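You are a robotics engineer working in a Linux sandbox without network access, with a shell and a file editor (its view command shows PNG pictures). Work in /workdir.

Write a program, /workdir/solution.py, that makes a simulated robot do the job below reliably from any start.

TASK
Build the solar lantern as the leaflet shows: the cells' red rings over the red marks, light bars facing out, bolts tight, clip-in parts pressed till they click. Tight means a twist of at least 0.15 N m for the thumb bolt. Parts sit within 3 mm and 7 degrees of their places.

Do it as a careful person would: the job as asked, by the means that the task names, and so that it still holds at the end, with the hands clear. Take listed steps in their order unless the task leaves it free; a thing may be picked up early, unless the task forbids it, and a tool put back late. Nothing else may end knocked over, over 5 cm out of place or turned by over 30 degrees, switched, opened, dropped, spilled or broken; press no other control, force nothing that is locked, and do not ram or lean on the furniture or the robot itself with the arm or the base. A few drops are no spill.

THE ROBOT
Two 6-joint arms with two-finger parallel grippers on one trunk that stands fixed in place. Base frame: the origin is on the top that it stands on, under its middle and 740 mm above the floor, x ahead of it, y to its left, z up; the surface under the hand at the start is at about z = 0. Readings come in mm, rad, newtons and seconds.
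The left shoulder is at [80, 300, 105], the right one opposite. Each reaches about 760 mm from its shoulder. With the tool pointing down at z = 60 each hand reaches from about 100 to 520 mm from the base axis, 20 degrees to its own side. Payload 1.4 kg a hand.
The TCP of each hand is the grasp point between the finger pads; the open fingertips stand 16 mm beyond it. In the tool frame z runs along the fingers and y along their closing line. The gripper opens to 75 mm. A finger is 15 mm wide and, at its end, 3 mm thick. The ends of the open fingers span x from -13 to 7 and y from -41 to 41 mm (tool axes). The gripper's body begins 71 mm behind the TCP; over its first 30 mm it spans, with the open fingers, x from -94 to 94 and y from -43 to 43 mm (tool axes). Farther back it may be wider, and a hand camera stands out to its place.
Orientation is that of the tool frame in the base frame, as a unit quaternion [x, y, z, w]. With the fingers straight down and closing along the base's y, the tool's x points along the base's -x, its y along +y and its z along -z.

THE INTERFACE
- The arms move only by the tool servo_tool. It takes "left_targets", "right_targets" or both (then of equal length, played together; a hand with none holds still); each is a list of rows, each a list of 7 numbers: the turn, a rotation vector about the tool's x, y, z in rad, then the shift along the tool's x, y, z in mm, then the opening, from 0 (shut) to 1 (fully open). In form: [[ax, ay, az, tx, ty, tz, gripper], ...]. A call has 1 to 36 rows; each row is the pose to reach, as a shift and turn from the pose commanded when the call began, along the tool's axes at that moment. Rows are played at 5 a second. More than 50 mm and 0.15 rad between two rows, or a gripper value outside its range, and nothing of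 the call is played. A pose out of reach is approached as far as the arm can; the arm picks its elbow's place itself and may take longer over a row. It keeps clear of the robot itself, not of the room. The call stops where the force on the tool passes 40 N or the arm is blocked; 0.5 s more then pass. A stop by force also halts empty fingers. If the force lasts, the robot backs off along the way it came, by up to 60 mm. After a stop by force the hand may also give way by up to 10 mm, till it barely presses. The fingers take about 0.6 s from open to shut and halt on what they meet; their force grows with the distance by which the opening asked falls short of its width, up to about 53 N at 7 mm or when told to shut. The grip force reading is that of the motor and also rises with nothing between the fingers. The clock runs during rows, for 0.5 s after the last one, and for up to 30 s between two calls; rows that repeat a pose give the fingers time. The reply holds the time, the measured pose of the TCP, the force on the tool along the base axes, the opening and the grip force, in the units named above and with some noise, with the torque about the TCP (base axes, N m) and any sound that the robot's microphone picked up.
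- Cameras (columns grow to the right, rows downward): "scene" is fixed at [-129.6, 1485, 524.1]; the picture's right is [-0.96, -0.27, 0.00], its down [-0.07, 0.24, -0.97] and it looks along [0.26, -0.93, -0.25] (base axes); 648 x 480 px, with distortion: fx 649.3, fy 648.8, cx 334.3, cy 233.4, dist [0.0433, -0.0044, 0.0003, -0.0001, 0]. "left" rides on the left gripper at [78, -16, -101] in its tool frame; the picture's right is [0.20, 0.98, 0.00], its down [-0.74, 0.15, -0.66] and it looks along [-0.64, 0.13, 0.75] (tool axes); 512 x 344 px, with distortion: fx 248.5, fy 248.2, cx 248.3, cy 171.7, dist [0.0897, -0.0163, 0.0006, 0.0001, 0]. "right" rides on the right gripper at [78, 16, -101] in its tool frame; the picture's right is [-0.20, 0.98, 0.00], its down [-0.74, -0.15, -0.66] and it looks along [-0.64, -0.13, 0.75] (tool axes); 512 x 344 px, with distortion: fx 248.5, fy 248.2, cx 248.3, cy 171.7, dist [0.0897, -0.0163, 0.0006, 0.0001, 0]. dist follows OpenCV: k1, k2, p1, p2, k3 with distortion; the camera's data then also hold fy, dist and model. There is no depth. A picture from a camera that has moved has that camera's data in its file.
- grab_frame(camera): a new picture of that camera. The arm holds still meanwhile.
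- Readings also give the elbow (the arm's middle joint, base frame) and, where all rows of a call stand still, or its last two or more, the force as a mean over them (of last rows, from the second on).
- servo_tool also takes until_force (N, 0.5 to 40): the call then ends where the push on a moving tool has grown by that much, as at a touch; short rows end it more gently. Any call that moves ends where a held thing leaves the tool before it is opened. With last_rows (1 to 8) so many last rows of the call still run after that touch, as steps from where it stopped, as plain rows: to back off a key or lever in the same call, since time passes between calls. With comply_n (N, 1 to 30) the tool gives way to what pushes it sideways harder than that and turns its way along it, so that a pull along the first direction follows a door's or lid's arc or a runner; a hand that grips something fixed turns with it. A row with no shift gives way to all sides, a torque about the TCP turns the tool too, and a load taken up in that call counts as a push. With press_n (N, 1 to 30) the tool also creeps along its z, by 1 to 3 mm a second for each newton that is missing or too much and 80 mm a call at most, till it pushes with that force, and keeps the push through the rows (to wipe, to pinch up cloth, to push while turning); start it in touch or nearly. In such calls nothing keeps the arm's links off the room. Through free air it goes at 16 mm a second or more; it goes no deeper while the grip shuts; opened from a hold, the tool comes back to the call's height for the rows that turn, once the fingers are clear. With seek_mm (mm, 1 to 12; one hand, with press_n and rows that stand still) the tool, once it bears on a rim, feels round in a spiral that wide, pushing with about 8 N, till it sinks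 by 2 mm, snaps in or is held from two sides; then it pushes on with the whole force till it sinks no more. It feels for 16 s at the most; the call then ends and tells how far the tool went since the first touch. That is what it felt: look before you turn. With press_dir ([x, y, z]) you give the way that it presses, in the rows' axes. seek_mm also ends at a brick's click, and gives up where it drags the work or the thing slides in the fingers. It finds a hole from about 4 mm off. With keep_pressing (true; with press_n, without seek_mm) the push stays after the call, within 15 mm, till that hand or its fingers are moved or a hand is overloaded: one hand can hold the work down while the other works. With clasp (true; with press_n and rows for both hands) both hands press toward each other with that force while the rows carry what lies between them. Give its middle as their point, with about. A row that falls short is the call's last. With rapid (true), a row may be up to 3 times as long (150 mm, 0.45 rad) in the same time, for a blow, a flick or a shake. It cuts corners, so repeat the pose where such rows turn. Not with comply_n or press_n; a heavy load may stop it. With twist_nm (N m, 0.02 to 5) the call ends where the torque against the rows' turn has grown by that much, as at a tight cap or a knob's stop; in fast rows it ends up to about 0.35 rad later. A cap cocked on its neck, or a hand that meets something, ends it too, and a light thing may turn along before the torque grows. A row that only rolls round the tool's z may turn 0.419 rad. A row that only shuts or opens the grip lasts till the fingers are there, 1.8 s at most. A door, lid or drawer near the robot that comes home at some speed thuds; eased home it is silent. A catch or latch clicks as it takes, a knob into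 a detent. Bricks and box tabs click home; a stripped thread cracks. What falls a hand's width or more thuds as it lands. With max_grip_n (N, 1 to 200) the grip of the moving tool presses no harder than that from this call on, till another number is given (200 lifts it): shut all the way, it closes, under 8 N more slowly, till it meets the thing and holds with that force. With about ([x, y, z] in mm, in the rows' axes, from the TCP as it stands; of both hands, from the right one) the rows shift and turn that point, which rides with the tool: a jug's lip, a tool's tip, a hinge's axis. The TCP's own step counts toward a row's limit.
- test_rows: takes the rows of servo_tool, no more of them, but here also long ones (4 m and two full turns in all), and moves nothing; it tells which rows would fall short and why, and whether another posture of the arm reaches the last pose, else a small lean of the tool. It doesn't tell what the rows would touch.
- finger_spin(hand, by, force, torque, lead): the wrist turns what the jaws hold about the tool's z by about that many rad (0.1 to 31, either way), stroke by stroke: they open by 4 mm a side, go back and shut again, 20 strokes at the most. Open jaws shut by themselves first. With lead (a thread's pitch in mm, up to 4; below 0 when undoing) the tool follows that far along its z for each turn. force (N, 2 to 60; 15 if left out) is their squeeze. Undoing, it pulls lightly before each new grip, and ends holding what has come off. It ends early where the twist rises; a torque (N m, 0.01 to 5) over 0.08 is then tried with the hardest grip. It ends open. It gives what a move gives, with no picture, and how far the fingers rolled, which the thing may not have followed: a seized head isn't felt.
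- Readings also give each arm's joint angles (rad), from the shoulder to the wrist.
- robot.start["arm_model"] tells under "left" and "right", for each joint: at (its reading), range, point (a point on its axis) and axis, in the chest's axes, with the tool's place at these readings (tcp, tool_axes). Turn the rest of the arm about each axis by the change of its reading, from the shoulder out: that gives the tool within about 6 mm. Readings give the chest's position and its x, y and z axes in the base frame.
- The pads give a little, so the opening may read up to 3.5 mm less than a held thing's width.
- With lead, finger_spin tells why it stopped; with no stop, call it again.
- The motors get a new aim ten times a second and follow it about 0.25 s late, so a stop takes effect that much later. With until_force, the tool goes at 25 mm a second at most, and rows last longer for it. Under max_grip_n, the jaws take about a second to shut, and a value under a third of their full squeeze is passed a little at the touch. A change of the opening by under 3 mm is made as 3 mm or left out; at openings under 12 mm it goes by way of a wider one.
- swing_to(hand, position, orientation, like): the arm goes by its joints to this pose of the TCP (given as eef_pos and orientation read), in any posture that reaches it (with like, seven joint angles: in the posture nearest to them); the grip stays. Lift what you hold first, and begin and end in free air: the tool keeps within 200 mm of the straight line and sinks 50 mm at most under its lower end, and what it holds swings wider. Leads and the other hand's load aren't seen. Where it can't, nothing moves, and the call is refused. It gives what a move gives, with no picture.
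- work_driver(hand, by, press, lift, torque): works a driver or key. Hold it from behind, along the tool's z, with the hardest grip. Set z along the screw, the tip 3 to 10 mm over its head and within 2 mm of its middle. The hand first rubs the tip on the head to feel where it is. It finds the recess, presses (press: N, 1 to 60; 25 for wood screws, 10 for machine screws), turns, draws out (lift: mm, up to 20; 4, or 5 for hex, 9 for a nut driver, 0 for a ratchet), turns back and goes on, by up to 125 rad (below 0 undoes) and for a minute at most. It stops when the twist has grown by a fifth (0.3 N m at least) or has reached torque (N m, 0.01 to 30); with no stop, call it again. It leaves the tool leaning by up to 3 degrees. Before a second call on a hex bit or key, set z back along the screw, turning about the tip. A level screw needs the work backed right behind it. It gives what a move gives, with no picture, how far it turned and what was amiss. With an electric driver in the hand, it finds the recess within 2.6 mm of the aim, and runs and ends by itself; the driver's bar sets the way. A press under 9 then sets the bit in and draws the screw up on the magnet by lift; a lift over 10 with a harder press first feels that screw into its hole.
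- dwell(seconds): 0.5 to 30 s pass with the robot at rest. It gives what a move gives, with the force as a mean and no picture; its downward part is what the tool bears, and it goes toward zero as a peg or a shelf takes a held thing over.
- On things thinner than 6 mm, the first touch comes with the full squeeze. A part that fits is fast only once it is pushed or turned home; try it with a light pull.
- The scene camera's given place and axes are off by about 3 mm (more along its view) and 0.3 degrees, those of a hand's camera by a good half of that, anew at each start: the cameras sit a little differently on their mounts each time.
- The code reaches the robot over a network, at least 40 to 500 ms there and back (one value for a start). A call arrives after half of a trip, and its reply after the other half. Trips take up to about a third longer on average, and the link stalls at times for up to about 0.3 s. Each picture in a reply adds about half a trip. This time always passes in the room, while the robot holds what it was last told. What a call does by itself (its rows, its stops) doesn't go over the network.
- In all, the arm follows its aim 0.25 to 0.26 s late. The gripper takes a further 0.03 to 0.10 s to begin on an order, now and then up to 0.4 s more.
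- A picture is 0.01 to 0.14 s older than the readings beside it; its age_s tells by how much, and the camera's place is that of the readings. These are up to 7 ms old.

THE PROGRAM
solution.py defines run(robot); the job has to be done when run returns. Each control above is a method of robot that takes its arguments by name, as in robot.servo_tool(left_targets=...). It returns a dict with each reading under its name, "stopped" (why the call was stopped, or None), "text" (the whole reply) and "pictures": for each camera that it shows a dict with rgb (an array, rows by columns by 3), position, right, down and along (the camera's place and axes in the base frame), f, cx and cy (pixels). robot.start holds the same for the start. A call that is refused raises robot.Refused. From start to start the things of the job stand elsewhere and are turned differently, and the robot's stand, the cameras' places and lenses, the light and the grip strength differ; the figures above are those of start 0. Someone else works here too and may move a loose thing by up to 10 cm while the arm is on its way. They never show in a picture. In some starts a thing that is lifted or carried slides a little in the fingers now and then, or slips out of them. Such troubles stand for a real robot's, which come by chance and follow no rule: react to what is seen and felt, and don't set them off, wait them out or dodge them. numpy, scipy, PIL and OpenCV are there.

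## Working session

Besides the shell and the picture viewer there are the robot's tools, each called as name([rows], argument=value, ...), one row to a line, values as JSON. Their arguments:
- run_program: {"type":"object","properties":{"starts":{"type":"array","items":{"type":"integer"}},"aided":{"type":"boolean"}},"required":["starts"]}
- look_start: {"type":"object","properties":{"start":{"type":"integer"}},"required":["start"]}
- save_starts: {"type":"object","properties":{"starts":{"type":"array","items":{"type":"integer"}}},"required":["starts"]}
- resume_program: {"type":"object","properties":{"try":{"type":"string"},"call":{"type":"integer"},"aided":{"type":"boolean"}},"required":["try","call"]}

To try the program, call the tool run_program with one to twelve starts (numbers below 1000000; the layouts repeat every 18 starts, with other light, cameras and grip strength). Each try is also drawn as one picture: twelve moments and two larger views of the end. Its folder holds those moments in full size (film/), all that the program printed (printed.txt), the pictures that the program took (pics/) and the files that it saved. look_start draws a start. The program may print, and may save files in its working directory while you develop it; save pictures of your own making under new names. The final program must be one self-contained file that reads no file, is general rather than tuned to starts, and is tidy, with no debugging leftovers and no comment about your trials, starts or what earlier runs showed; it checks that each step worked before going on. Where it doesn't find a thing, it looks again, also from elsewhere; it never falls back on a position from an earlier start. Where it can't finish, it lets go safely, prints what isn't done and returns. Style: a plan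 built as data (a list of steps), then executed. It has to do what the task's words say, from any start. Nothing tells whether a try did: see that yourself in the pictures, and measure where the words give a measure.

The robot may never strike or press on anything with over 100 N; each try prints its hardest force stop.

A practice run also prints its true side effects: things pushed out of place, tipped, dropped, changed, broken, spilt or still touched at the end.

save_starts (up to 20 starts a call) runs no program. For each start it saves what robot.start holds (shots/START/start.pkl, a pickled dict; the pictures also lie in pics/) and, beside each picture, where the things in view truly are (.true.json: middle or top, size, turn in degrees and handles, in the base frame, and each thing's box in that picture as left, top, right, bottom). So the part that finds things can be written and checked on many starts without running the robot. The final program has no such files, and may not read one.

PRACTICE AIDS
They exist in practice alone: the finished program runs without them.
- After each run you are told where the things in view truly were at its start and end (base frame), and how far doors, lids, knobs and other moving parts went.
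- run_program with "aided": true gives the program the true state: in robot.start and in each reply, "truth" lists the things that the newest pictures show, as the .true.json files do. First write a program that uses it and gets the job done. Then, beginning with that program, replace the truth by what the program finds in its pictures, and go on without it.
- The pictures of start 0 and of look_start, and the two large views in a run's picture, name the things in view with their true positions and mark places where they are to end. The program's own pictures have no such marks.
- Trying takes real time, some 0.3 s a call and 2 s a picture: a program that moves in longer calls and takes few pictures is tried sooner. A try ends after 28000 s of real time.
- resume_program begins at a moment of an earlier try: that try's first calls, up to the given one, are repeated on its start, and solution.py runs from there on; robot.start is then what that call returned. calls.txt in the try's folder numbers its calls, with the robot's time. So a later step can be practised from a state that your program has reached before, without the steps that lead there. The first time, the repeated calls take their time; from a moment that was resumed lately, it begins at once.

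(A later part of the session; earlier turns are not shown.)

```bash
cd /workdir; cat src/55_eyes.py src/70_bench.py
```

```text
# ---------------------------------------------------------------- seeing

BENCH_AREA = np.array([(-50, -520), (660, 760)])
GAUGE_SLACK = spread_of(0.25, 0.25, 0.4, 0, 0, 0)


def level_doubt(place, across, height, tilt, heading):
    """A covariance in a thing's own axes from deviations along and about the bench's axes."""
    back = adjoint(pose(place[:3, :3].T))
    return back @ spread_of(across, across, height, tilt, tilt, heading) @ back.T


class Thing(Frame):
    def __init__(self, belief, kind):
        super().__init__(belief, None, np.eye(4), np.zeros((6, 6)))
        self.kind, self.shape, self.looks = kind, SHAPES[kind], LOOKS[kind]
        self.known = self.built = self.sought = False
        self.last_seen = None
        self.homes, self.tried = [], []
        self.lead = 0.0  # how much the pictures favour this way round over the other

    def middle(self):
        return apply(self.pose(), self.shape.middle)

    def facing(self):
        return self.pose()[:3, :3] @ FACES[self.kind] if self.kind in FACES else None

    def edge_on(self, eye):
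        return self.kind in FACES and abs(self.facing() @ unit(eye - self.middle())) < 0.3

    def has_paint(self, paint):
        nearest = np.argmin([[norm(tint(solid.colour) - tint(np.array(colour))) for colour in PALETTE.values()]
                             for solid in self.shape.solids], 1)
        return list(PALETTE).index(paint) in nearest

    def lay(self, place, across, heading, propped=False):
        """Puts the thing flat on the bench, or else propped up by something."""
        self.put(None, place, level_doubt(place, across, *((11, 17) if propped else (0.1, 0.12)), heading))
        self.known = True

    def lose(self):
        self.put(None, self.pose(), np.zeros((6, 6)))
        self.known = self.built = self.sought = False
        self.last_seen, self.lead = self.middle(), 0.0


def hand_shapes(tool, width):
    return [(FINGERS[0], tool @ shift(y=-width / 2)), (FINGERS[1], tool @ shift(y=width / 2)), (RAIL, tool)]


class View:
    """A hand camera's picture, with the state of the arms."""

    def __init__(self, arm, data):
        self.arm, self.picture, self.width, self.joints = arm, Picture(data), arm.width, arm.joints
        self.other_arm = arm.other.balls(arm.other.joints, arm.other.width)
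        self.other_hand = hand_shapes(arm.other.hand.pose(), arm.other.width)
        for shape, place in hand_shapes(np.eye(4), self.width):
            self.picture.hidden |= self.picture.silhouette(shape, inv(arm.camera.local) @ place, 2)

    def camera(self):
        self.arm.settle(self.joints)
        return self.arm.camera.pose()

    def scene(self, thing, things):
        """What the camera has before it, with the given thing first."""
        others = [(other.shape, other.pose()) for other in things if other.known and other is not thing]
        return [(thing.shape, thing.pose())] + others + hand_shapes(self.arm.hand.pose(), self.width) + self.other_hand

    def in_sight(self, points, border):
        ahead = apply(inv(self.camera()), points)
        pixels = self.picture.project(ahead)
        return self.picture.shows(pixels, border) & ~self.picture.at(self.picture.hidden, pixels) & (ahead[:, 2] > 0.5 * norm(ahead))

    def shows(self, points, scene, border=4):
        """Which points are in the picture with nothing of a scene before them."""
        eye = self.camera()[:3, 3]
        return self.in_sight(points, border) & (trace(scene, eye, unit(points - eye))[0] > norm(points - eye) - 4)

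    def share_in_sight(self, shape, place):
        return self.in_sight(apply(place, shape.skin), 4).mean()


class Eyes:
    def __init__(self, belief, things):
        self.belief, self.things = belief, things
        self.dice = np.random.default_rng(1)

    def gauge(self, arm, rgb, width, reaches):
        """Finds how a camera sits on its hand by the fingers' outline in its picture."""
        image = cv2.GaussianBlur(np.asarray(rgb, np.float32), (0, 0), 1.0)
        lines = [(np.linspace(a, b, count + 2)[1:-1] + EY * width / 2) * (1, side, 1) for side in (1, -1)
                 for a, b, count in zip(FINGER_EDGE, FINGER_EDGE[1:], (2, 8, 14))]
        points, tangents = np.vstack(lines), np.vstack([np.gradient(line, axis=0) for line in lines])
        given = mount = arm.camera.local
        prior = np.linalg.inv(self.belief.doubt(arm.camera, arm.hand))
        for reach in reaches:
            ahead = apply(inv(mount), points)
            pixels = arm.lens.project(ahead)
            normals = unit(arm.lens.project(ahead + 0.01 * tangents @ mount[:3, :3]) - pixels)[:, ::-1] * (1, -1)
            line = pixels[:, None] + np.arange(-reach, reach + 0.1, TAP)[:, None] * normals[:, None]
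            slopes = norm(np.gradient(lookup(image, line, cv2.INTER_CUBIC), axis=1))
            misses = peak_at(slopes, slopes[:, 1:-1].argmax(1) + 1) * TAP - reach
            pull = np.einsum('pak,pk->pa', arm.lens.project(ahead[:, None] - 0.01 * np.eye(3)) - pixels[:, None], normals) * 100
            jacobian = np.c_[pull, np.cross(ahead, pull)]
            weights = 3 / (1 + (4 * misses / reach) ** 2) ** 2
            information, pull = (jacobian.T * weights) @ jacobian, jacobian.T @ (weights * misses)
            seen = mount @ step_of(np.linalg.solve(information + 1e-3 * prior, pull))
            mount = mount @ step_of(np.linalg.solve(information + prior, pull + prior @ twist_of(inv(mount) @ given)))
        self.belief.learn(arm.camera, arm.hand, seen, information @ np.linalg.inv(np.eye(6) + GAUGE_SLACK @ information))

    def fit(self, view, thing, doubt=None):
        """Fits a thing near its believed place. Gives the fit and a score from 0 to 1; None if it is out of sight."""
        camera = view.camera()
        scene = view.scene(thing, self.things)
        doubt = self.belief.doubt(thing, view.arm.camera) if doubt is None else doubt
        outline = Outline(view.picture, camera, scene, 3.0)
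        if len(outline) < 10:
            return None, None
        twist, _ = rough_fit(outline, inv(camera) @ thing.pose(), doubt + self.slack(thing, camera, 1.5), self.dice)
        loose = 9 * doubt + self.slack(thing, camera, 8)
        fit = fine_fit(view.picture, camera, scene, thing.pose() @ step_of(twist), loose)
        if fit is None:
            return None, None
        scene[0] = thing.shape, fit.place
        shades = (1,) if thing.parent is None else (1, 0.7, 0.45)
        return fit, np.sqrt(fit.edges * likeness(view.picture, camera, scene, shades))

    @staticmethod
    def slack(thing, camera, scale=1.0, depth=1.0):
        """The least doubt that one picture leaves about a thing."""
        toward = apply(inv(thing.pose()), camera[:3, 3]) - thing.shape.middle
        span, along = norm(toward), unit(toward)
        floor = spread_of(*[0.0006 * span] * 3, *[0.1 + 0.03 * span / thing.shape.reach] * 3)
        floor[:3, :3] += np.outer(along, along) * (depth * span * (0.002 + 0.0003 * span / thing.shape.reach)) ** 2
        centre = adjoint(shift(*thing.shape.middle))
        return scale ** 2 * centre @ floor @ centre.T

    def accept(self, view, thing, fit, shaken=None):
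        """Believes in a fit. If it comes as a surprise, the thing has moved, by no more than shaken allows."""
        camera = view.camera()
        slack = self.slack(thing, camera, 3, 2) if thing.parent is view.arm.hand else self.slack(thing, camera)
        information = fit.information @ np.linalg.inv(np.eye(6) + slack @ fit.information)
        miss, doubt = twist_of(inv(thing.pose()) @ fit.place), self.belief.doubt(thing, view.arm.camera)

        def surprise(spread):
            return miss @ np.linalg.solve(np.eye(6) + information @ spread, information @ miss)

        if shaken is not None and surprise(doubt) > 30:
            if surprise(doubt + shaken) > 60:
                return False
            thing.loosen(shaken)
        self.belief.learn(thing, view.arm.camera, inv(camera) @ fit.place, information)
        return True

    def observe(self, view, thing, least=0.5, shaken=None):
        """Takes in what a picture shows of a thing. Gives the score, or None if the thing is out of sight."""
        if view.share_in_sight(thing.shape, thing.pose()) < 0.15 or thing.edge_on(view.camera()[:3, 3]):
            return None
        fit, score = self.fit(view, thing)
        if shaken is not None and fit and score < 0.6:
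            other_fit, other_score = self.fit(view, thing, self.belief.doubt(thing, view.arm.camera) + shaken)
            if other_fit and other_score > score + 0.08:
                fit, score = other_fit, other_score
        if fit and score >= least and not self.accept(view, thing, fit, shaken):
            return least - 0.05
        return score

    def seeds(self, view, thing, height, propped):
        """Patches of a thing's telling colour that no known thing explains: (merit, view, point)."""
        picture, camera, looks = view.picture, view.camera(), thing.looks
        mask = picture.painted(looks.paint) & ~picture.hidden
        for other in self.things:
            if other.known and (other.has_paint(looks.paint) or not (propped or other.kind == 'handle')):
                mask &= ~picture.silhouette(other.shape, inv(camera) @ other.pose(), 2)
        mask = cv2.morphologyEx(mask.astype(np.uint8), cv2.MORPH_CLOSE, np.ones((3, 3)))
        _, _, stats, centres = cv2.connectedComponentsWithStats(cv2.morphologyEx(mask, cv2.MORPH_OPEN, np.ones((2, 2))))
        if len(centres) < 2:
            return []
        ahead = picture.rays(centres[1:])
        rays = ahead @ camera[:3, :3].T
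        span = (camera[2, 3] - height) / np.maximum(-rays[:, 2], 0.01)
        points = camera[:3, 3] + rays * span[:, None]
        areas = stats[1:, cv2.CC_STAT_AREA] * (span / picture.focal[0]) ** 2 * ahead[:, 2] ** 3
        misfit = np.abs(np.log(areas / looks.area))
        valid = (misfit < 1.3) & (span < 620) & ((points[:, :2] > BENCH_AREA[0]) & (points[:, :2] < BENCH_AREA[1])).all(1)
        seeds, own, bench = [], picture.painted(looks.paint), picture.painted('table')
        for k in np.flatnonzero(valid):
            left, top, width, depth = stats[k + 1, :4] + (-5, -5, 10, 10)
            around = np.s_[max(top, 0):top + depth, max(left, 0):left + width]
            on_bench = bench[around].sum() / max(1, (~own[around]).sum())
            seeds.append((2 * on_bench - misfit[k] - span[k] / 300, view, points[k]))
        return seeds

    def guess(self, view, thing, rest, point, propped):
        """Tries a thing in every heading with its telling colour at a point. Gives the best (score, fit)."""
        camera, looks = view.camera(), thing.looks
        upright = rest[2, 2] ** 2 > 0.9
        circle = 360 if not upright else 360 // looks.turns if looks.turns else 1
        trials = []
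        for heading in range(0, circle, 30):
            place = rot_z(heading) @ rest
            place[:2, 3] = point[:2] - apply(place, looks.spot)[:2]
            thing.lay(place, 100, 12 if circle > 1 else 0.1, propped)
            doubt = self.belief.doubt(thing, view.arm.camera)
            ray = unit(apply(inv(place), camera[:3, 3]) - looks.spot)
            bearing = (np.eye(3) - np.outer(ray, ray)) @ adjoint(inv(shift(*looks.spot)))[:3]
            noise = np.eye(3) * (2 + 0.15 * thing.shape.reach) ** 2
            doubt -= doubt @ bearing.T @ np.linalg.solve(bearing @ doubt @ bearing.T + noise, bearing @ doubt)
            outline = Outline(view.picture, camera, view.scene(thing, ()), 4.0)
            if len(outline) >= 8:
                twist, merit = rough_fit(outline, inv(camera) @ place, doubt, self.dice)
                trials.append((merit, place, twist, doubt))
        best = 0.0, None, None
        for _, place, twist, doubt in sorted(trials, key=lambda trial: -trial[0])[:3]:
            thing.local = place @ step_of(twist)
            fit, score = self.fit(view, thing, 0.06 * doubt)
            if fit and score > best[0] and view.share_in_sight(thing.shape, fit.place) > 0.55:
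                best = score, fit, place
        thing.known = False
        return best

    def has_room(self, thing):
        """Whether a thing can be where it is believed to be, not sunk in the bench or in another thing."""
        skin = apply(thing.pose(), thing.shape.skin)
        depths = [other.shape.distance(apply(inv(other.pose()), skin)) for other in self.things
                  if other.known and other is not thing]
        return np.mean(np.min([skin[:, 2] + 4] + depths, 0) < -1) < 0.12

    def adopt(self, views, view, thing, fit, place, propped):
        """Believes in a fit, and gives the thing's scores in the other pictures that show it."""
        guess = rot_z(yaw_of(fit.place @ inv(place))) @ place
        guess[:2, 3] = fit.place[:2, 3]
        thing.lay(fit.place if propped else guess, 60, 20, propped)
        self.accept(view, thing, fit)
        scores = []
        for other in views:
            span = norm(other.camera()[:3, 3] - thing.middle())
            if other is not view and span < 520 and other.share_in_sight(thing.shape, thing.pose()) > 0.6:
                scores.append(self.observe(other, thing))
        return [score for score in scores if score is not None]

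    def find(self, views, thing, rests, anyhow):
        """Looks in the pictures for a thing that lies on the bench in one of some ways, or anyhow near those."""
        thing.known = False
        best, before = (0.58, None), self.belief.save()
        for propped in (False, True) if anyhow else (False,):
            lays = [shift(z=thing.shape.floor(rest) + 10 * propped) @ rest for rest in rests]
            seeds = [(*seed, lay) for lay in lays for view in views
                     for seed in self.seeds(view, thing, apply(lay, thing.looks.spot)[2], propped)]
            tried = []
            for _, view, point, lay in sorted(seeds, key=lambda seed: -seed[0]):
                if best[0] > 0.7 + 0.04 * anyhow or len(tried) >= (4 if propped else 14) * len(rests):
                    break
                if sum(norm(point - other) < 25 for other, way in tried if way is lay) >= 2:
                    continue
                tried.append((point, lay))
                score, fit, place = self.guess(view, thing, lay, point, propped)
                scores = [score] + (self.adopt(views, view, thing, fit, place, propped) if score > 0.58 else [])
                merit = (sum(scores) + 0.3) / (len(scores) + 0.6) - 0.04 * propped
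                if merit > best[0] and self.has_room(thing):
                    best = merit, self.belief.save()
                self.belief.restore(before)
        if best[1]:
            self.belief.restore(best[1])
        return thing.known

    def prefer(self, views, thing, options):
        """Picks the (shape, turn) that the pictures show among look-alikes. Gives its number and its lead."""
        errors = np.zeros(len(options))
        for view in self.best_views(views, thing, 3):
            fit, score = self.fit(view, thing)
            if not fit or score < 0.4:
                continue
            picture, camera, others = view.picture, view.camera(), view.scene(thing, self.things)[1:]
            pixels = pixels_around(picture, thing.shape, inv(camera) @ fit.place, 5000)
            tints = np.array([tint(expected_colours(picture, camera, [(shape, fit.place @ way)] + others, pixels)[0])
                              for shape, way in options])
            telling = norm(tints - tints.mean(0)).max(0) > 0.07
            misses = norm(tints - picture.at(picture.tints, pixels))[:, telling]
            errors += np.minimum(misses, 0.8).sum(1) / (telling.sum() + 10)
        order = np.argsort(errors)
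        return order[0], errors[order[1]] - errors[order[0]]

    def port_lead(self, view, deck):
        """How much a picture favours the deck's lying as believed: the port is wider than the hole at its other end."""
        fit, score = self.fit(view, deck)
        if not fit or score < 0.4:
            return 0.0
        camera, lead = view.camera(), 0.0
        scene = [(deck.shape, fit.place)] + view.scene(deck, self.things)[1:]
        for end in (-1, 1):
            points = apply(fit.place, np.array([(38 * end + x, y, 20.5) for y in (-5.2, 5.2, -9.5, 9.5) for x in (-1.2, 0, 1.2)]))
            toward = camera[:3, 3] - points.mean(0)
            if view.shows(points, scene).all() and unit(toward) @ fit.place[:3, 2] > 0.45:
                pixels = view.picture.project(apply(inv(camera), points))
                inside, beside = np.log(lookup(view.picture.rgb, pixels.reshape(2, -1, 2)) + 32)
                lead -= end * np.clip(norm(inside - beside).mean() - 0.25, -0.25, 0.25) * min(1, 200 / norm(toward))
        return lead

    @staticmethod
    def best_views(views, thing, count):
        shares = [(view.share_in_sight(thing.shape, thing.pose()), view) for view in views]
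        shares = [(norm(view.camera()[:3, 3] - thing.middle()) / share, view) for share, view in shares
                  if share > 0.5 and not thing.edge_on(view.camera()[:3, 3])]
        return [view for span, view in sorted(shares, key=lambda pair: pair[0])[:count] if span < 600]
# ---------------------------------------------------------------- looking about and getting about

SURVEY = {  # swivel, radius and roll of each hand for the first look at the bench
    'left': [(45, 230, -50), (15, 290, 0), (30, 290, 50), (15, 230, 50), (-30, 170, -50), (-60, 230, 50), (-45, 290, 100)],
    'right': [(-30, 170, -50), (0, 230, -100), (15, 170, -50), (45, 290, -100), (15, 290, 0), (30, 230, 50), (-15, 170, 100)],
}
LOOSE_KINDS = ('deck', 'foot', 'roof', 'tray', 'pillar rack', 'bar rack', 'handle', 'disc', 'globe', 'core', 'stopper', 'knob')
IN_SEAT = spread_of(0.5, 0.5, 0.4, 0.7, 0.7, 1)
HALF_TURN = rot_z(180)


class Trouble(Exception):
    """The job cannot go on."""


class Bench:
    """The robot with all that it knows of the bench."""

    def __init__(self, robot):
        self.robot, self.belief, self.clutter = robot, Belief(), Clutter()
        left, right = self.arms = [Arm(robot, self.belief, side) for side in SURVEY]
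        left.other, right.other = right, left
        self.things = [Thing(self.belief, kind) for kind in LOOSE_KINDS]
        for holder in [self.one(kind) for kind in SEATS]:
            for kind, seat in SEATS[holder.kind]:
                self.things.append(Thing(self.belief, kind))
                self.things[-1].put(holder, seat, IN_SEAT)
                self.things[-1].homes = [(holder, seat)]
        for kind, seat in SPARE_SEATS.items():
            self.one(kind).homes = [(self.one('tray'), seat)]
        self.eyes = Eyes(self.belief, self.things)
        self.hazards, self.marks = [], []

    def one(self, kind):
        return next(thing for thing in self.things if thing.kind == kind)

    def family(self, thing):
        """A thing and all that it carries."""
        return [thing] + [each for other in self.things if other.parent is thing for each in self.family(other)]

    def lose(self, thing):
        for each in self.family(thing):
            each.known = False
        thing.lose()

    def room(self, *without):
        room = Room(self.clutter, [(thing.shape, thing.pose()) for thing in self.things
                                   if thing.known and thing not in without])
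        room.hazards = self.hazards
        return room

    def load(self, arm):
        return arm.held and np.vstack([skin_balls(thing.shape, inv(arm.hand.pose()) @ thing.pose())
                                       for thing in self.family(arm.held)])

    def rest_posture(self, arm):
        return posture(arm, -25 * arm.sign, 210, 200, 20, 0)

    def go(self, arm, joints, opening, thorough):
        """Takes an arm to some joint readings round all that is known. None tells that there is no way."""
        room = self.room(*self.family(arm.held) if arm.held else ())
        route = Router(room, arm, joints, arm.width if arm.held else max(opening, arm.opening), self.load(arm)).find(thorough)
        if route is None:
            return None
        if arm.adrift:
            arm.anchor()
        return arm.follow(arm.joint_line(route), opening) and norm((arm.joints - joints) * SWEEP) < 15

    def park(self, arm):
        rest = self.rest_posture(arm)
        return norm(arm.joints - rest) > 0.1 and self.go(arm, rest, arm.opening, True) is not None

    def travel(self, arm, joints, opening=None, thorough=True):
        """Like go, but a free hand that is in the way makes room. Tells whether the arm got there."""
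        opening = arm.opening if opening is None else opening
        for count in range(3):
            arrived = self.go(arm, joints, opening, thorough and count > 0)
            if arrived:
                return True
            made_room = not arm.other.held and self.park(arm.other)
            if arrived is None and not made_room and (count or not thorough):
                break
        return False

    def snap(self, arm):
        reply = self.robot.grab_frame(camera=arm.side)
        for each in self.arms:
            each.settle()
        return View(arm, reply['pictures'][arm.side])

    def view_of(self, arm, points, **wishes):
        """Takes a free hand's camera to where it sees some points. Gives the picture, or None."""
        for count, joints in enumerate(itertools.islice(viewpoints(self.room(), arm, points, **wishes), 6)):
            if self.travel(arm, joints, 0, thorough=count == 3):
                return self.snap(arm)
        return None

    def look_over(self):
        """Pictures of the whole bench, before anything is known of it."""
        views = []
        for arm in self.arms:
            arm.anchor()
            arm.follow(arm.joint_line([arm.joints, posture(arm, arm.sign * arm.joints[0] / DEG, 240, 200, 15, 0)]), 0)
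        for arm in self.arms:
            for swivel, radius, roll in SURVEY[arm.side]:
                arm.follow(arm.joint_line([arm.joints, posture(arm, swivel, radius, 200, 15, roll)]))
                views.append(self.snap(arm))
            arm.follow(arm.joint_line([arm.joints, self.rest_posture(arm)]))
        return views

    def survey(self):
        views = self.look_over()
        for arm in self.arms:
            self.eyes.gauge(arm, np.mean([view.picture.rgb for view in views if view.arm is arm], 0), 0, (16, 12, 8, 5, 3))
            self.eyes.gauge(arm, self.robot.start['pictures'][arm.side]['rgb'], self.robot.start[arm.side + '_gripper_width'],
                            (8, 6, 4, 3))
        for kind in LOOSE_KINDS:
            self.find(views, self.one(kind), anyhow=False)
        for view in views:
            self.clutter.note(view, self.things)
        for thing in self.things:
            if thing.known:
                self.read_details(views, thing)
        return views

    def looks_of(self, thing):
        """A lantern shows its topmost plate, and a holder that has been half emptied shows its own grey."""
        family = self.family(thing)
        plates = [each for each in family[1:] if each.looks.paint == 'green']
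        if plates:
            spot = apply(inv(thing.pose()) @ plates[-1].pose(), plates[-1].looks.spot)
            return thing.looks._replace(paint='green', spot=spot, area=5000)
        if len(family) <= len(SEATS.get(thing.kind, ())):
            return thing.looks._replace(paint='grey', spot=thing.shape.high * EZ, area=3.5 * thing.shape.high[:2].prod())
        return thing.looks

    def find(self, views, thing, anyhow):
        """Looks in some pictures for a thing with all that it carries, lying as usual or anyhow."""
        for holder, seat in thing.homes:
            if holder.known:
                before = self.belief.save()
                thing.put(holder, seat, IN_SEAT)
                thing.known = True
                scores = [self.eyes.observe(view, thing) or 0 for view in self.eyes.best_views(views, thing, 3)]
                if scores and np.mean(scores) > 0.5:
                    return True
                self.belief.restore(before)
        family, own = self.family(thing), (thing.shape, thing.looks)
        thing.looks = self.looks_of(thing)
        thing.shape = Shape(*[solid.moved(inv(thing.pose()) @ each.pose()) for each in family for solid in each.shape.solids])
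        for each in family:
            each.known = False
        found = self.eyes.find(views, thing, thing.looks.rests[:None if anyhow else 1], anyhow and len(family) == 1)
        thing.shape, thing.looks = own
        for each in family:
            each.known = found
        return found

    def search_views(self, near):
        """Pictures of one patch of the bench after another, wherever a lost thing is then the likeliest to be."""
        spots = np.array(list(itertools.product(*[range(low, high, 30) for low, high in BENCH_AREA.T], [22.0])))
        ranges = cdist(spots, [arm.base[:3, 3] for arm in self.arms]).min(1)
        odds = 0.02 * (ranges > 65) * np.exp(-(ranges / 480) ** 4)
        if near is None:
            odds *= np.where(self.clutter.is_bare(spots), 0.2, 1)
        else:
            odds += 1 / (1 + (norm(spots[:, :2] - near[:2]) / 80) ** 2) ** 2
        apart, eyes = cdist(spots, spots), []
        for count in range(24):
            patch = np.flatnonzero(apart[np.argmax(np.exp(-(apart / 90) ** 2) @ odds)] < 125)
            points = spots[self.eyes.dice.choice(patch, 24, p=odds[patch] / odds[patch].sum())]
            odds[patch] *= 0.7
            for arm in sorted(self.arms, key=lambda arm: norm(arm.base[:3, 3] - points.mean(0))):
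                view = not arm.held and self.view_of(arm, points, span=min(230 + 25 * count, 290), pitch=58, unlike=eyes[-2:])
                if view:
                    eyes.append(view.camera()[:3, 3])
                    odds[view.shows(spots, self.room().scene, 20) & (norm(spots - eyes[-1]) < 430)] *= 0.25
                    yield view
                    break

    def locate(self, thing):
        """Looks for a thing from one place after another, and keeps off the places where it may stand."""
        if thing.last_seen is not None:
            height = max((each.pose()[2, 3] - thing.pose()[2, 3] + each.shape.high[2]) for each in self.family(thing))
            self.hazards = [(Shape(rod('dark', 200 + 2 * thing.shape.reach, 0, height)), shift(*thing.last_seen[:2]))]
        views = []
        for view in self.search_views(thing.last_seen):
            views.append(view)
            if not self.find(views[-3:], thing, anyhow=True):
                continue
            points = apply(thing.pose(), spread_over(thing.shape.skin, 30))
            views += filter(None, [self.view_of(view.arm, points, span=210, pitch=48, unlike=[view.camera()[:3, 3]])])
            if self.find(views[-3:], thing, anyhow=True):
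                self.read_details(views, thing)
                for each in self.family(thing):
                    self.clutter.excuse(each)
                break
        self.hazards = []
        return thing.known

    def read_details(self, views, thing):
        """Settles which way round a thing lies, and where the foot has its red marks. Tells whether it was mistaken."""
        if thing.kind == 'deck':
            thing.lead += sum(self.eyes.port_lead(view, thing) for view in self.eyes.best_views(views, thing, 3))
        if thing.kind in ('cell', 'bar'):
            turned, lead = self.eyes.prefer(views, thing, [(thing.shape, UPRIGHT), (thing.shape, HALF_TURN)])
            thing.lead += -lead if turned else lead
        if thing.lead < -0.02:
            thing.turn_about(HALF_TURN)
            thing.lead *= -1
            return True
        if thing.kind == 'foot' and len(self.family(thing)) == 1:
            self.marks = []
            for y in CELL_YS:
                places = [(CELL_X + way * MARK_OFFSET, y) for way in (1, -1)]
                self.marks.append(places[self.eyes.prefer(views, thing, [(foot_shape([xy]), UPRIGHT) for xy in places])[0]])
            thing.shape = foot_shape(self.marks)
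        return False
```

```bash
cd /workdir; cat src/75_hands.py src/80_plan.py src/35_parts.py src/67_meetings.py src/78_sites.py src/90_run.py
```

```text
# ---------------------------------------------------------------- taking and placing

SQUEEZE = {'globe': 20}
CREEP, SLIDE = spread_of(0.2, 0.05, 0.2, 0.1, 0.3, 0.1), spread_of(4, 0.2, 4, 0.5, 8, 0.5)
IN_GRIP = np.diag(1 / np.array([np.inf, 0.3, np.inf, 1 * DEG, np.inf, 1 * DEG]) ** 2)


class Hands(Bench):
    def root_of(self, thing):
        return self.root_of(thing.parent) if isinstance(thing.parent, Thing) else thing

    def lift_of(self, part):
        """How far a part has to rise to be well clear of what it sits in."""
        own = self.family(part)
        around = Room(None, [(each.shape, each.pose()) for each in self.family(self.root_of(part)) if each not in own])
        heights = np.arange(0, 150, 3.0)
        gaps = around.gaps(carried(raised(part.pose(), heights), skin_balls(part.shape, UPRIGHT)))
        return 22 + heights[gaps < 2].max(initial=0)

    def pick_of(self, part):
        return Pick(self.room(*self.family(part)), part.kind, part.pose(), self.lift_of(part), part.tried)

    def check_on(self, view, part):
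        """Makes sure by a picture that a loose part is where it was, unless a search has just found it at its old place."""
        root = self.root_of(part)
        root.loosen(level_doubt(root.pose(), 0.5, 0.05, 0.05, 0.5))
        below = own = self.see_lying(view, root) or 0
        if root is not part:
            own = self.eyes.observe(view, part, 0.4, 4 * IN_SEAT)
            own = (0.35 if own is None else own) + 0.12 * (below > 0.5)
        missing = root if 0 < below < 0.35 else part
        if own < 0.42 and (missing.last_seen is None or norm(missing.last_seen - missing.middle()) > 4):
            self.lose(missing)
            raise Setback(f'the {part.kind} is not where it was')
        if part.kind != 'foot' and self.read_details([view], part):
            raise Setback(f'the {part.kind} lies the other way round')

    def take(self, part, move):
        """Grips a part, then lifts it or has the other hand let go of it."""
        arm, pick = move.arm, move.pick
        giver = arm.other if arm.other.held is part else None
        grasp = inv(part.pose()) @ pick.tool
        part.tried.append(move)
        if not self.travel(arm, arm.joints_for(backed(pick.tool, move.back)), pick.opening):
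            raise Setback(f'no way to the {part.kind}')
        if giver:
            self.eyes.observe(self.snap(arm), part, 0.38)
        else:
            self.check_on(self.snap(arm), part)
        tool, lift = part.pose() @ grasp, self.lift_of(part)
        if not (self.reach_in(move, tool) and self.close_on(part, move)):
            arm.slide_to(backed(tool, move.back), 10)
            if not giver:
                self.lose(part)
            raise Setback(f'the fingers did not get hold of the {part.kind}')
        part.hang_on(arm.hand)
        part.last_seen = None
        self.align(part, arm, move.hold, grasp)
        arm.held, arm.held_width, arm.move, arm.hold, arm.chances = part, arm.width, move, inv(part.local), 2
        if giver:
            self.let_go(giver, giver.move.width + 8, giver.move.back)
            self.park(giver)
        else:
            arm.slide_to(raised(arm.hand.pose(), lift), 10)
        self.see_held(self.snap(arm), part)

    @staticmethod
    def reach_in(move, tool):
        """Takes the open fingers to a pose. Tells whether nothing was in their way."""
        arm = move.arm
        arm.slide_to(backed(tool, move.back - 6))
        arm.slide_to(backed(tool, 5), 10)
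        for most in (9, 5.5):
            miss = apply(inv(backed(tool, 5)), arm.hand.pose()[:3, 3])
            if norm(np.minimum(miss, (np.inf, np.inf, 0))) > most:
                return False
            arm.home_on(backed(tool, 5), 1.0, 1)
        if apply(tool, TIP * EZ)[2] < 2.5:  # a flat part is gripped with the fingers' ends on the bench
            tool = raised(tool, -2)
        arm.slide_to(tool, 3, free=False)
        arm.home_on(tool, 1.4, 1)
        return True

    @staticmethod
    def close_on(part, move):
        """Shuts the fingers, and opens them again unless they halt at the part's width."""
        arm = move.arm
        arm.settle()
        arm.grip(0, SQUEEZE.get(part.kind, 200))
        if -min(4.5, 0.7 * move.width) < arm.width - move.width < 2:
            return True
        arm.grip(move.pick.opening)
        return False

    def align(self, part, arm, hold, grasp):
        """The fingers centre a part and turn its faces their way."""
        wanted = inv(hold) @ nearest_twin(part.kind, inv(hold), inv(grasp))
        to_part = adjoint(inv(part.local))
        part.loosen(to_part @ spread_of(0.8, 4, 0.8, 8, 1.5, 5) @ to_part.T)
        to_tool = adjoint(wanted)
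        self.belief.learn(part, arm.hand, wanted, to_tool.T @ IN_GRIP @ to_tool)

    @staticmethod
    def grip_of(arm):
        """A hand's grasp as it is now."""
        arm.hold = inv(arm.held.local)
        return Grasps(*[np.array([value]) for value in (arm.hold, EZ, arm.move.width, arm.move.back, 0.0)])

    def plan_held(self, arm, place):
        return plan_move([arm], self.grip_of(arm), None, place)

    def hand_over(self, giver, takes, place=None):
        """Has the other hand take a held part by one of some grasps. Gives that hand's move, or None."""
        part, taker = giver.held, giver.other
        for _, joints in meetings(self.room(part), giver, part.kind, self.grip_of(giver), takes)[:4]:
            self.park(taker)
            if not self.travel(giver, joints):
                continue
            points = apply(part.pose(), spread_over(part.shape.skin, 30))
            second = self.view_of(taker, points, pitch=20, unlike=[giver.camera.pose()[:3, 3]], facing=part.facing())
            self.see_held(self.snap(giver), part, second)
            room, balls = self.room(part), giver.balls(giver.joints, giver.move.width + 8)
            balls[:, 3] += np.where(np.arange(len(balls)) < len(LINK_BALLS), LINKS_APART + 20, 1.5)
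            room.scene.append((Balls(balls), UPRIGHT))
            pick = Pick(room, part.kind, part.pose(), 0, part.tried)
            pick.extras = pick.extras[:1]
            move = plan_move([taker], grasps_of(part.kind) if place else takes, pick, place)
            if move:
                self.take(part, move)
                return move
        return None

    def see_held(self, view, part, second=None):
        """Follows a held part, which may have slid between the fingers; the other hand may give a second view."""
        to_part = adjoint(inv(part.local))
        part.loosen(to_part @ CREEP @ to_part.T)
        slide = to_part @ SLIDE @ to_part.T
        if (self.eyes.observe(view, part, 0.39, slide) or 0) > 0.45:
            turns = np.diag((1, 1, 1, 2, 2, 2))
            unseen = turns @ self.eyes.slack(part, view.camera(), 3, 2) @ turns
            slide = 2 * slide @ np.linalg.solve(unseen + slide, unseen)
        if second:
            self.eyes.observe(second, part, 0.38, 0.5 * slide)

    def see_lying(self, view, thing):
        """Follows a thing on the bench, which may have been nudged."""
        return self.eyes.observe(view, thing, 0.42, level_doubt(thing.pose(), 5, 0.05, 0.05, 4))

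    @staticmethod
    def push(arm, force, point, rows=6):
        """Winds the arm up to press down with a force at a point in the tool's frame, then lets off."""
        start, wound = arm.aim, arm.give(arm.joints, -force * EZ, point)
        arm.play([start + wound * share for share in (*np.linspace(0, 1, rows + 1)[1:], 1, 1)])
        arm.play([arm.aim + (arm.joints - arm.aim) * share for share in (0.4, 0.7, 0.85)])

    @staticmethod
    def let_go(arm, opening, back):
        arm.held = None
        arm.play([arm.aim + (arm.joints - arm.aim) * 0.7])
        arm.grip(opening)
        if arm.width < opening - 2.5:  # the fingers press on something beside them
            arm.grip(max(arm.width - 1.5, arm.held_width + 2))
        arm.slide_to(backed(arm.hand.pose(), back), 10)

    def poke(self, point, force):
        """Presses down on a point with the shut fingers' ends."""
        cost, arm, tool, tip = min((plan_poke(self.room(), arm, point) for arm in self.arms), key=lambda plan: plan[0])
        if cost == np.inf or not self.travel(arm, arm.joints_for(raised(tool, 14)), 0):
            return
        arm.slide_to(raised(tool, 4), 4)
        arm.home_on(raised(tool, 4), 0.7)
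        arm.slide_to(raised(tool, -6), 2, free=False)
        self.push(arm, force, tip)
        arm.slide_to(raised(arm.hand.pose(), 16), 8)

    def clicks(self):
        return sum(arm.clicks for arm in self.arms)
# ---------------------------------------------------------------- the plan

# seat: the part's pose in the foot's frame. entry, clip: the heights over the seat at which it first meets what takes it
# and at which its clip stops it. drop: how far over the seat it may be let go. press: the push that sends it home, in N.
Step = namedtuple('Step', 'name kind host seat entry clip drop press')
# twist: in N m, with room for the joints' friction.
Tighten = namedtuple('Tighten', 'name host twist')
PLAN = [
    Step('first cell', 'cell', 'foot', shift(CELL_X, CELL_YS[0], 14.7), 9, 5, 3, 16),
    Step('second cell', 'cell', 'foot', shift(CELL_X, CELL_YS[1], 14.7), 9, 5, 3, 16),
    Step('dimmer board', 'board', 'foot', shift(38, 0, 12.2), 3, 0, 1, 8),
    Step('deck', 'deck', 'foot', shift(0, 0, 15), 31, 0, 0, 8),
    Step('port stopper', 'stopper', 'deck', shift(-38, 0, 29.6), 5.8, 2.3, 0, 22),
    Step('dimmer knob', 'knob', 'deck', shift(38, 0, 36.5), 9.7, 2, 0, 22),
    Step('lamp core', 'core', 'deck', shift(0, 0, 39.7), 14.3, 0, 0, 8),
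    *[Step(f'light bar {k + 1}', 'bar', 'lamp core', rot_z(90 * k) @ shift(0, -11.05, 44), 33.7, 0, 22, 0) for k in range(4)],
    Step('globe', 'globe', 'deck', shift(0, 0, 35.4), 60.6, 0, 0, 0),
    Step('mirror disc', 'disc', 'globe', shift(0, 0, 100.4), 9, 0, 0, 0),
    *[Step(f'pillar {k + 1}', 'pillar', 'deck', shift(x, 0, 35.4), 7.7, 0, 0, 0) for k, x in enumerate(BOLT_XS)],
    Step('roof', 'roof', 'deck', shift(0, 0, 117.5), 6, 0, 0, 8),
    *[Step(f'thumb bolt {k + 1}', 'bolt', 'roof', shift(x, 0, 12), 121.5, 0, 0, 0) for k, x in enumerate(BOLT_XS)],
    *[Tighten(f'tightening thumb bolt {k}', f'thumb bolt {k}', 0.3) for k in (1, 2)],
    Step('solar panel', 'panel', 'roof', shift(0, 0, 131.9), 1.6, 1, 5, 22),
    Step('handle', 'handle', 'roof', shift(0, 0, 133.5), 7.6, 2, 3, 22),
]
# ---------------------------------------------------------------- the kit

def foot_shape(marks=()):
    """The foot; marks are the x and y of its red marks."""
    pockets = [Prism('black', 67.6, 19.1, 5.7, 20, x=CELL_X, y=y, light=0.75) for y in CELL_YS]
    pockets.append(Prism('black', 23.6, 41.6, 12.2, 20, x=38, light=0.85))
    return Shape(
        Prism('black', 140, 56, 0, 15, 12.2, holes=pockets),
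        *[rod('brass', 11, 15, 20, x=x, holes=[rod('dark', 6, 10, 25, x=x)]) for x in BOLT_XS],
        *[Prism('steel', 1, 8, 5.7, 15.2, x=CELL_X + end, y=y) for y in CELL_YS for end in (-33.5, 33.5)],
        *[Prism('red', 13.5, 16.3, 1, 5.9, x=x, y=y) for x, y in marks])


def deck_shape():
    holes = [Prism('grey', 5.8, 13.4, 13.5, 30, x=-38, light=0.4), rod('dark', 7.4, -1, 30, x=38)]
    holes += [rod('green', 5.8, -1, 30, x=x, light=0.25) for x in BOLT_XS]
    return Shape(
        Prism('green', 140, 56, 0, 20.4, 12.4, holes=holes),
        rod('white', 42.3, 20.4, 24.7), Prism('brass', 9.7, 9.7, 24.7, 39),
        *[rod('green', 19, 20.4, 28.1, x=x, holes=[rod('green', 14.6, 10, 40, x=x, light=0.6)]) for x in BOLT_XS])


def core_shape():
    slots = [Prism('alloy', 18.4, 5.6, 0, 38, y=11.9, frame=rot_z(side),
                   holes=[Prism('alloy', 15.1, 3.9, 2, 39, y=11.05, frame=rot_z(side), light=0.8),
                          Prism('alloy', 8.7, 6, 2, 39, y=15, frame=rot_z(side), light=0.8)])
             for side in range(0, 360, 90)]
    return Shape(Prism('alloy', 18.3, 18.3, 0, 38, holes=[Prism('dark', 10.3, 10.3, -1, 39, light=3)]), *slots)


def roof_shape():
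    holes = [Prism('green', 67.4, 45.1, 14.4, 20, light=0.85)]
    holes += [rod('green', 7.7, -1, 20, x=x, light=0.25) for x in (-42, 42)]
    holes += [rod('green', 6, -1, 20, x=x, light=0.25) for x in BOLT_XS]
    return Shape(Prism('green', 140, 56, 0, 16, 12, holes=holes),
                 *[Prism('copper', 6.5, 8.5, 13, 14.5, x=x) for x in (-22, 22)])


def handle_shape():
    flat = rot_x(90)
    gaps = [Prism('yellow', 71.6, 50.3, -20, 20, 2, y=5.15, frame=flat), Prism('yellow', 120, 30, -30, 0)]
    return Shape(Prism('yellow', 94.4, 59.8, -6.1, 6.1, 8.2, y=9.9, frame=flat, holes=gaps),
                 *[rod('yellow', 7, -7.6, 0, x=x) for x in (-42, 42)])


def tray_shape():
    holes = [Prism('dark', 67.8, 18.7, 7, 20, x=-52.3, y=y, light=3) for y in (-44.6, -8.4)]
    holes += [rod('dark', 7.8, 3, 20, x=x, y=38.5, light=3) for x in (2.3, 86.3)]
    holes.append(Prism('dark', 6, 13.5, 3, 20, x=72.5, y=-31.8, light=3))
    return Shape(Prism('tray', 192.6, 128.5, 0, 12.6, 4, holes=holes),
                 Prism('tray', 14, 14, 12.6, 20.3, x=24, y=-32), Prism('tray', 40, 24, 12.6, 19.9, x=-52.3, y=38.4))


CELL_X, CELL_YS, MARK_OFFSET, BOLT_XS = -10.2, (-11.1, 11.1), 24.6, (-60, 60)
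SHAPES = {
    'foot': foot_shape(),
    'cell': Shape(rod('purple', 18.4, -32.5, 32.5, frame=rot_y(90)), rod('red', 18.5, 18.2, 27, frame=rot_y(90))),
    'board': Shape(Prism('blue', 22, 40, 0, 2), Prism('steel', 13, 13, 2, 10, light=1.15), rod('steel', 5.9, 10, 34),
                   *[Prism('black', 7, 7, 2, 3.3, x=-4 * side, y=13 * side) for side in (-1, 1)]),
    'deck': deck_shape(),
    'stopper': Shape(Prism('red', 11.6, 19.8, 6, 13.8), Prism('red', 5.6, 12.8, 0, 6)),
    'knob': Shape(rod('black', 15.4, 0, 15)),
    'core': core_shape(),
    'bar': Shape(Prism('steel', 12, 3, 0, 52), Prism('amber', 7.2, 0.2, 3, 48.3, y=-1.5)),
    'globe': Shape(rod('glass', 49.2, 0, 74, holes=[rod('glass', 43.4, -1, 75)])),
    'disc': Shape(rod('steel', 49, 9, 17), rod('steel', 38, 0, 9)),
    'pillar': Shape(rod('yellow', 14, 0, 88, holes=[rod('yellow', 6, -1, 90, light=0.3)])),
    'roof': roof_shape(),
    'bolt': Shape(rod('black', 22, 127.8, 140), rod('shank', 5, 0, 127.8)),
    'panel': Shape(Prism('navy', 66, 44, 0, 3.8)),
    'handle': handle_shape(),
    'tray': tray_shape(),
    'bar rack': Shape(Prism('grey', 170.4, 44, 0, 17.6, 3)),
    'pillar rack': Shape(Prism('grey', 192.6, 56, 0, 31.6, 3)),
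}

SEATS = {  # where the parts are kept in their holders
    'tray': [('cell', shift(-52.3, -44.8, 16.4)), ('cell', shift(-52.3, -8.6, 16.4) @ rot_z(180)),
             ('board', shift(24, -32, 20.4)), ('panel', shift(-52.3, 38.4, 20))],
    'bar rack': [('bar', shift(x, 0, 3)) for x in (-63, -21, 21, 63)],
    'pillar rack': [('pillar', shift(-75, 0, 10)), ('pillar', shift(-27, 0, 10)),
                    ('bolt', shift(24, 0, 4)), ('bolt', shift(76, 0, 4))],
}
SPARE_SEATS = {'handle': shift(44.3, 38.5, 12.6), 'stopper': shift(72.5, -31.8, 6.8)}  # in the tray
FACES = {'bar': -EY, 'panel': EZ}  # the telling side of flat parts
UPRIGHT, OVER, ON_SIDE, ON_END = np.eye(4), rot_x(180), rot_x(90), rot_y(90)

# How a kind is found: its telling colour, the place and area (mm2) of that colour, in how many turns about z
# it looks the same (0: it is round), and the ways in which it can lie on the bench, the usual one first.
Looks = namedtuple('Looks', 'paint spot area turns rests')
LOOKS = {
    'deck': Looks('green', (0, 0, 15), 6500, 1, [UPRIGHT, OVER]),
    'foot': Looks('black', (0, 0, 12), 6500, 1, [UPRIGHT]),
    'roof': Looks('green', (0, 0, 12), 7000, 2, [UPRIGHT, OVER]),
    'tray': Looks('purple', (-52.3, -26.7, 18), 900, 1, [UPRIGHT]),
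    'pillar rack': Looks('yellow', (-51, 0, 65), 750, 1, [UPRIGHT]),
    'bar rack': Looks('grey', (0, 0, 14), 6000, 1, [UPRIGHT]),
    'handle': Looks('yellow', (0, 0, 26), 2000, 2, [ON_SIDE]),
    'disc': Looks('grey', (0, 0, 16), 1500, 0, [UPRIGHT, OVER]),
    'globe': Looks('glass', (0, 0, 37), 2500, 0, [UPRIGHT, ON_END]),
    'core': Looks('grey', (0, 0, 28), 350, 4, [UPRIGHT, ON_END]),
    'stopper': Looks('red', (0, 0, 8), 300, 2, [ON_END, OVER, UPRIGHT, ON_SIDE]),
    'knob': Looks('black', (0, 0, 8), 260, 0, [UPRIGHT, ON_END]),
    'cell': Looks('purple', (-7, 0, 0), 900, 1, [UPRIGHT]),
    'board': Looks('blue', (0, 0, 2), 400, 2, [UPRIGHT]),
    'bar': Looks('yellow', (0, 0, 26), 300, 1, [rot_x(-90), ON_SIDE]),
    'pillar': Looks('yellow', (0, 0, 44), 1100, 0, [ON_END, UPRIGHT]),
    'bolt': Looks('black', (0, 0, 134), 330, 0, [rot_y(86.3)]),
    'panel': Looks('navy', (0, 0, 3), 2200, 2, [UPRIGHT]),
}
# ---------------------------------------------------------------- two hands on one part

def best_of(grasps, costs, most=36):
    """The cheapest of some grasps and a spread of the other possible ones, with these costs."""
    return Grasps(*[column[cheap_rows(costs, most)] for column in grasps._replace(cost=costs)])


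def grasps_for(end, arm, kind):
    """Grasps that suit one end of a move."""
    grasps = some_grasps(kind, 5000 if isinstance(end, Pick) else 800)
    return best_of(grasps, grasps.cost + end_costs(end, arm, grasps))


def pair_costs(giver, kind, gives, takes):
    """The taker's tool poses by grasp and twin, and their costs beside each of the giver's grasps."""
    tools = some_twins(kind) @ takes.tool[:, None]
    hands = hand_balls(giver.other.sign, takes.width[:, None] + 11)
    stages = np.array([carried(backed(tools, share * takes.back[:, None]), hands) for share in (0, 0.5)])
    costs = np.zeros((len(gives.cost),) + tools.shape[:2])
    for row, (tool, width) in enumerate(zip(gives.tool, gives.width)):
        balls = np.vstack([carried(backed(tool, back), hand_balls(giver.sign, width + 8)) for back in (0, 15)])
        costs[row] = 4 * gap_costs(Room(None, [(Balls(balls), UPRIGHT)]).gaps(stages, floor=False).min(0), 3)
    return tools, costs + gives.cost[:, None, None] + takes.cost[:, None]


def giving_grasps(giver, kind, takes):
    """Grasps from which the other hand can take a part by one of the given ones."""
    grasps = some_grasps(kind)
    gives = best_of(grasps, grasps.cost, 72)
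    return best_of(gives, pair_costs(giver, kind, gives, takes)[1].min((1, 2), initial=np.inf))


def meetings(room, giver, kind, gives, takes):
    """Where a hand can hold a part out to the other, the best first: the number of its grasp and its joint readings."""
    taker, joints = giver.other, some_postures(giver.sign)
    tools = giver.pose_at(joints)
    rows = (np.abs(tools[:, 2, 3] - 180) < 85) & (norm(tools[:, :2, 3] - (280, 0)) < 190)
    joints, tools = joints[rows], tools[rows]
    below = np.c_[tools[:, :2, 3], np.tile((50, 45), (len(tools), 1))]
    own = tools[:, 2, 3] / 150 + (FAR - room.gaps(below[:, None], floor=False)) / 25
    seen, pairs = pair_costs(giver, kind, gives, takes)
    found = []
    for give, take, twin in zip(*np.unravel_index(cheap_rows(pairs.ravel(), 45), pairs.shape)):
        others = tools @ inv(gives.tool[give]) @ seen[take, twin]
        rows = np.flatnonzero(others[:, 2, 2] < 0.1)
        costs = own[rows] + 4 * (reach_costs(giver, tools[rows], backed(tools[rows], gives.back[give]))
                                 + reach_costs(taker, others[rows], backed(others[rows], takes.back[take] + 15)))
        best = cheap_rows(costs, 24)
        if len(best):
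            giving, taking = joints[rows[best]], taker.joints_for(others[rows[best]])
            load = skin_balls(SHAPES[kind], inv(gives.tool[give]))
            gaps = np.min([room.arm_gaps(giver, giving, gives.width[give], load), room.arm_gaps(taker, taking, takes.width[take]),
                           ball_gaps(giver.link_balls(giving), taker.link_balls(taking)) - LINKS_APART - 30], 0)
            costs = costs[best] + pairs[give, take, twin] + 2 * gap_costs(gaps, 10)
            found.append((costs.min(), give, giving[np.argmin(costs)]))
    return [(give, joints) for cost, give, joints in sorted(found, key=lambda meeting: meeting[0]) if cost < np.inf]
# ---------------------------------------------------------------- choosing places on the bench

REGRASP, HANDOVER = 6.0, 16.0  # what it costs to change the grip on the bench and in the air
SPARE_PLACES = [(x, y) for x in range(180, 461, 56) for y in range(-330, 451, 60)]
LAYS = {'stopper': [UPRIGHT, rot_y(5), rot_y(9)]}  # how a part is let go on the bench, if not as it usually lies


def lying(shape, way):
    """A shape's pose when it is turned in some way and touches the bench."""
    return shift(z=shape.floor(way)) @ way


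def settled(shape, place):
    """The pose that a shape comes to when it is let go on the bench with a small tilt."""
    up = place[2, :3]
    face = np.eye(3)[np.argmax(np.abs(up))] * np.sign(up[np.argmax(np.abs(up))])
    out = place @ pose(turn(unit(np.cross(face, up)) * np.arccos(min(1.0, face @ up))))
    out[2, 3] = shape.floor(out)
    return out


def free_spots(room, shape, rest, places, headings, clear=14):
    """Poses on the bare bench at which a shape has room, and a cost for what stands near them."""
    spots = np.array([shift(x, y) @ rot_z(heading) for x, y in places for heading in headings])
    skin = spread_over(apply(rest, shape.skin), 80)
    skin[:, 2] = 0
    bare = room.clutter.is_bare(carried(spots, np.c_[skin, skin[:, 2]])[..., :3].reshape(-1, 3)).reshape(len(spots), -1)
    gaps = room.gaps(carried(spots, np.c_[skin + 22 * EZ, np.full(len(skin), 8)]), floor=False)
    low = room.gaps(carried(spots, np.c_[skin + 6 * EZ, np.zeros(len(skin))]), floor=False)
    rows = (low > clear) & (gaps > clear - 8) & (bare.mean(1) > 0.3)
    funnel = [(*apply(rest, shape.middle)[:2], z, radius) for z, radius in ((45, 70), (100, 100), (160, 130))]
    crowding = sum(np.maximum(10 - room.gaps(carried(spots[rows], [ball]), floor=False), 0) for ball in funnel)
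    return spots[rows], crowding / 25 + (FAR - low[rows]) / 4


def table_grasps(arm, kind, grasps, rest):
    """The grasps' costs with the part lying free on the bench."""
    tools = rest @ some_twins(kind) @ grasps.tool[:, None]
    gaps = Room(None, []).gaps(carried(tools, hand_balls(arm.sign, grasps.width[:, None] + 10)))
    return gap_costs(gaps, 0.8).min(1)
def run(robot):
    builder = Builder(robot)
    try:
        builder.build(PLAN)
    except (Trouble, Setback, robot.Refused) as trouble:
        print(f'Stopped: {trouble}')
    builder.stand_back()
    undone = [step.name for step in builder.undone(PLAN)]
    print('Not done: ' + ', '.join(undone) if undone else 'The lantern is built.')
```

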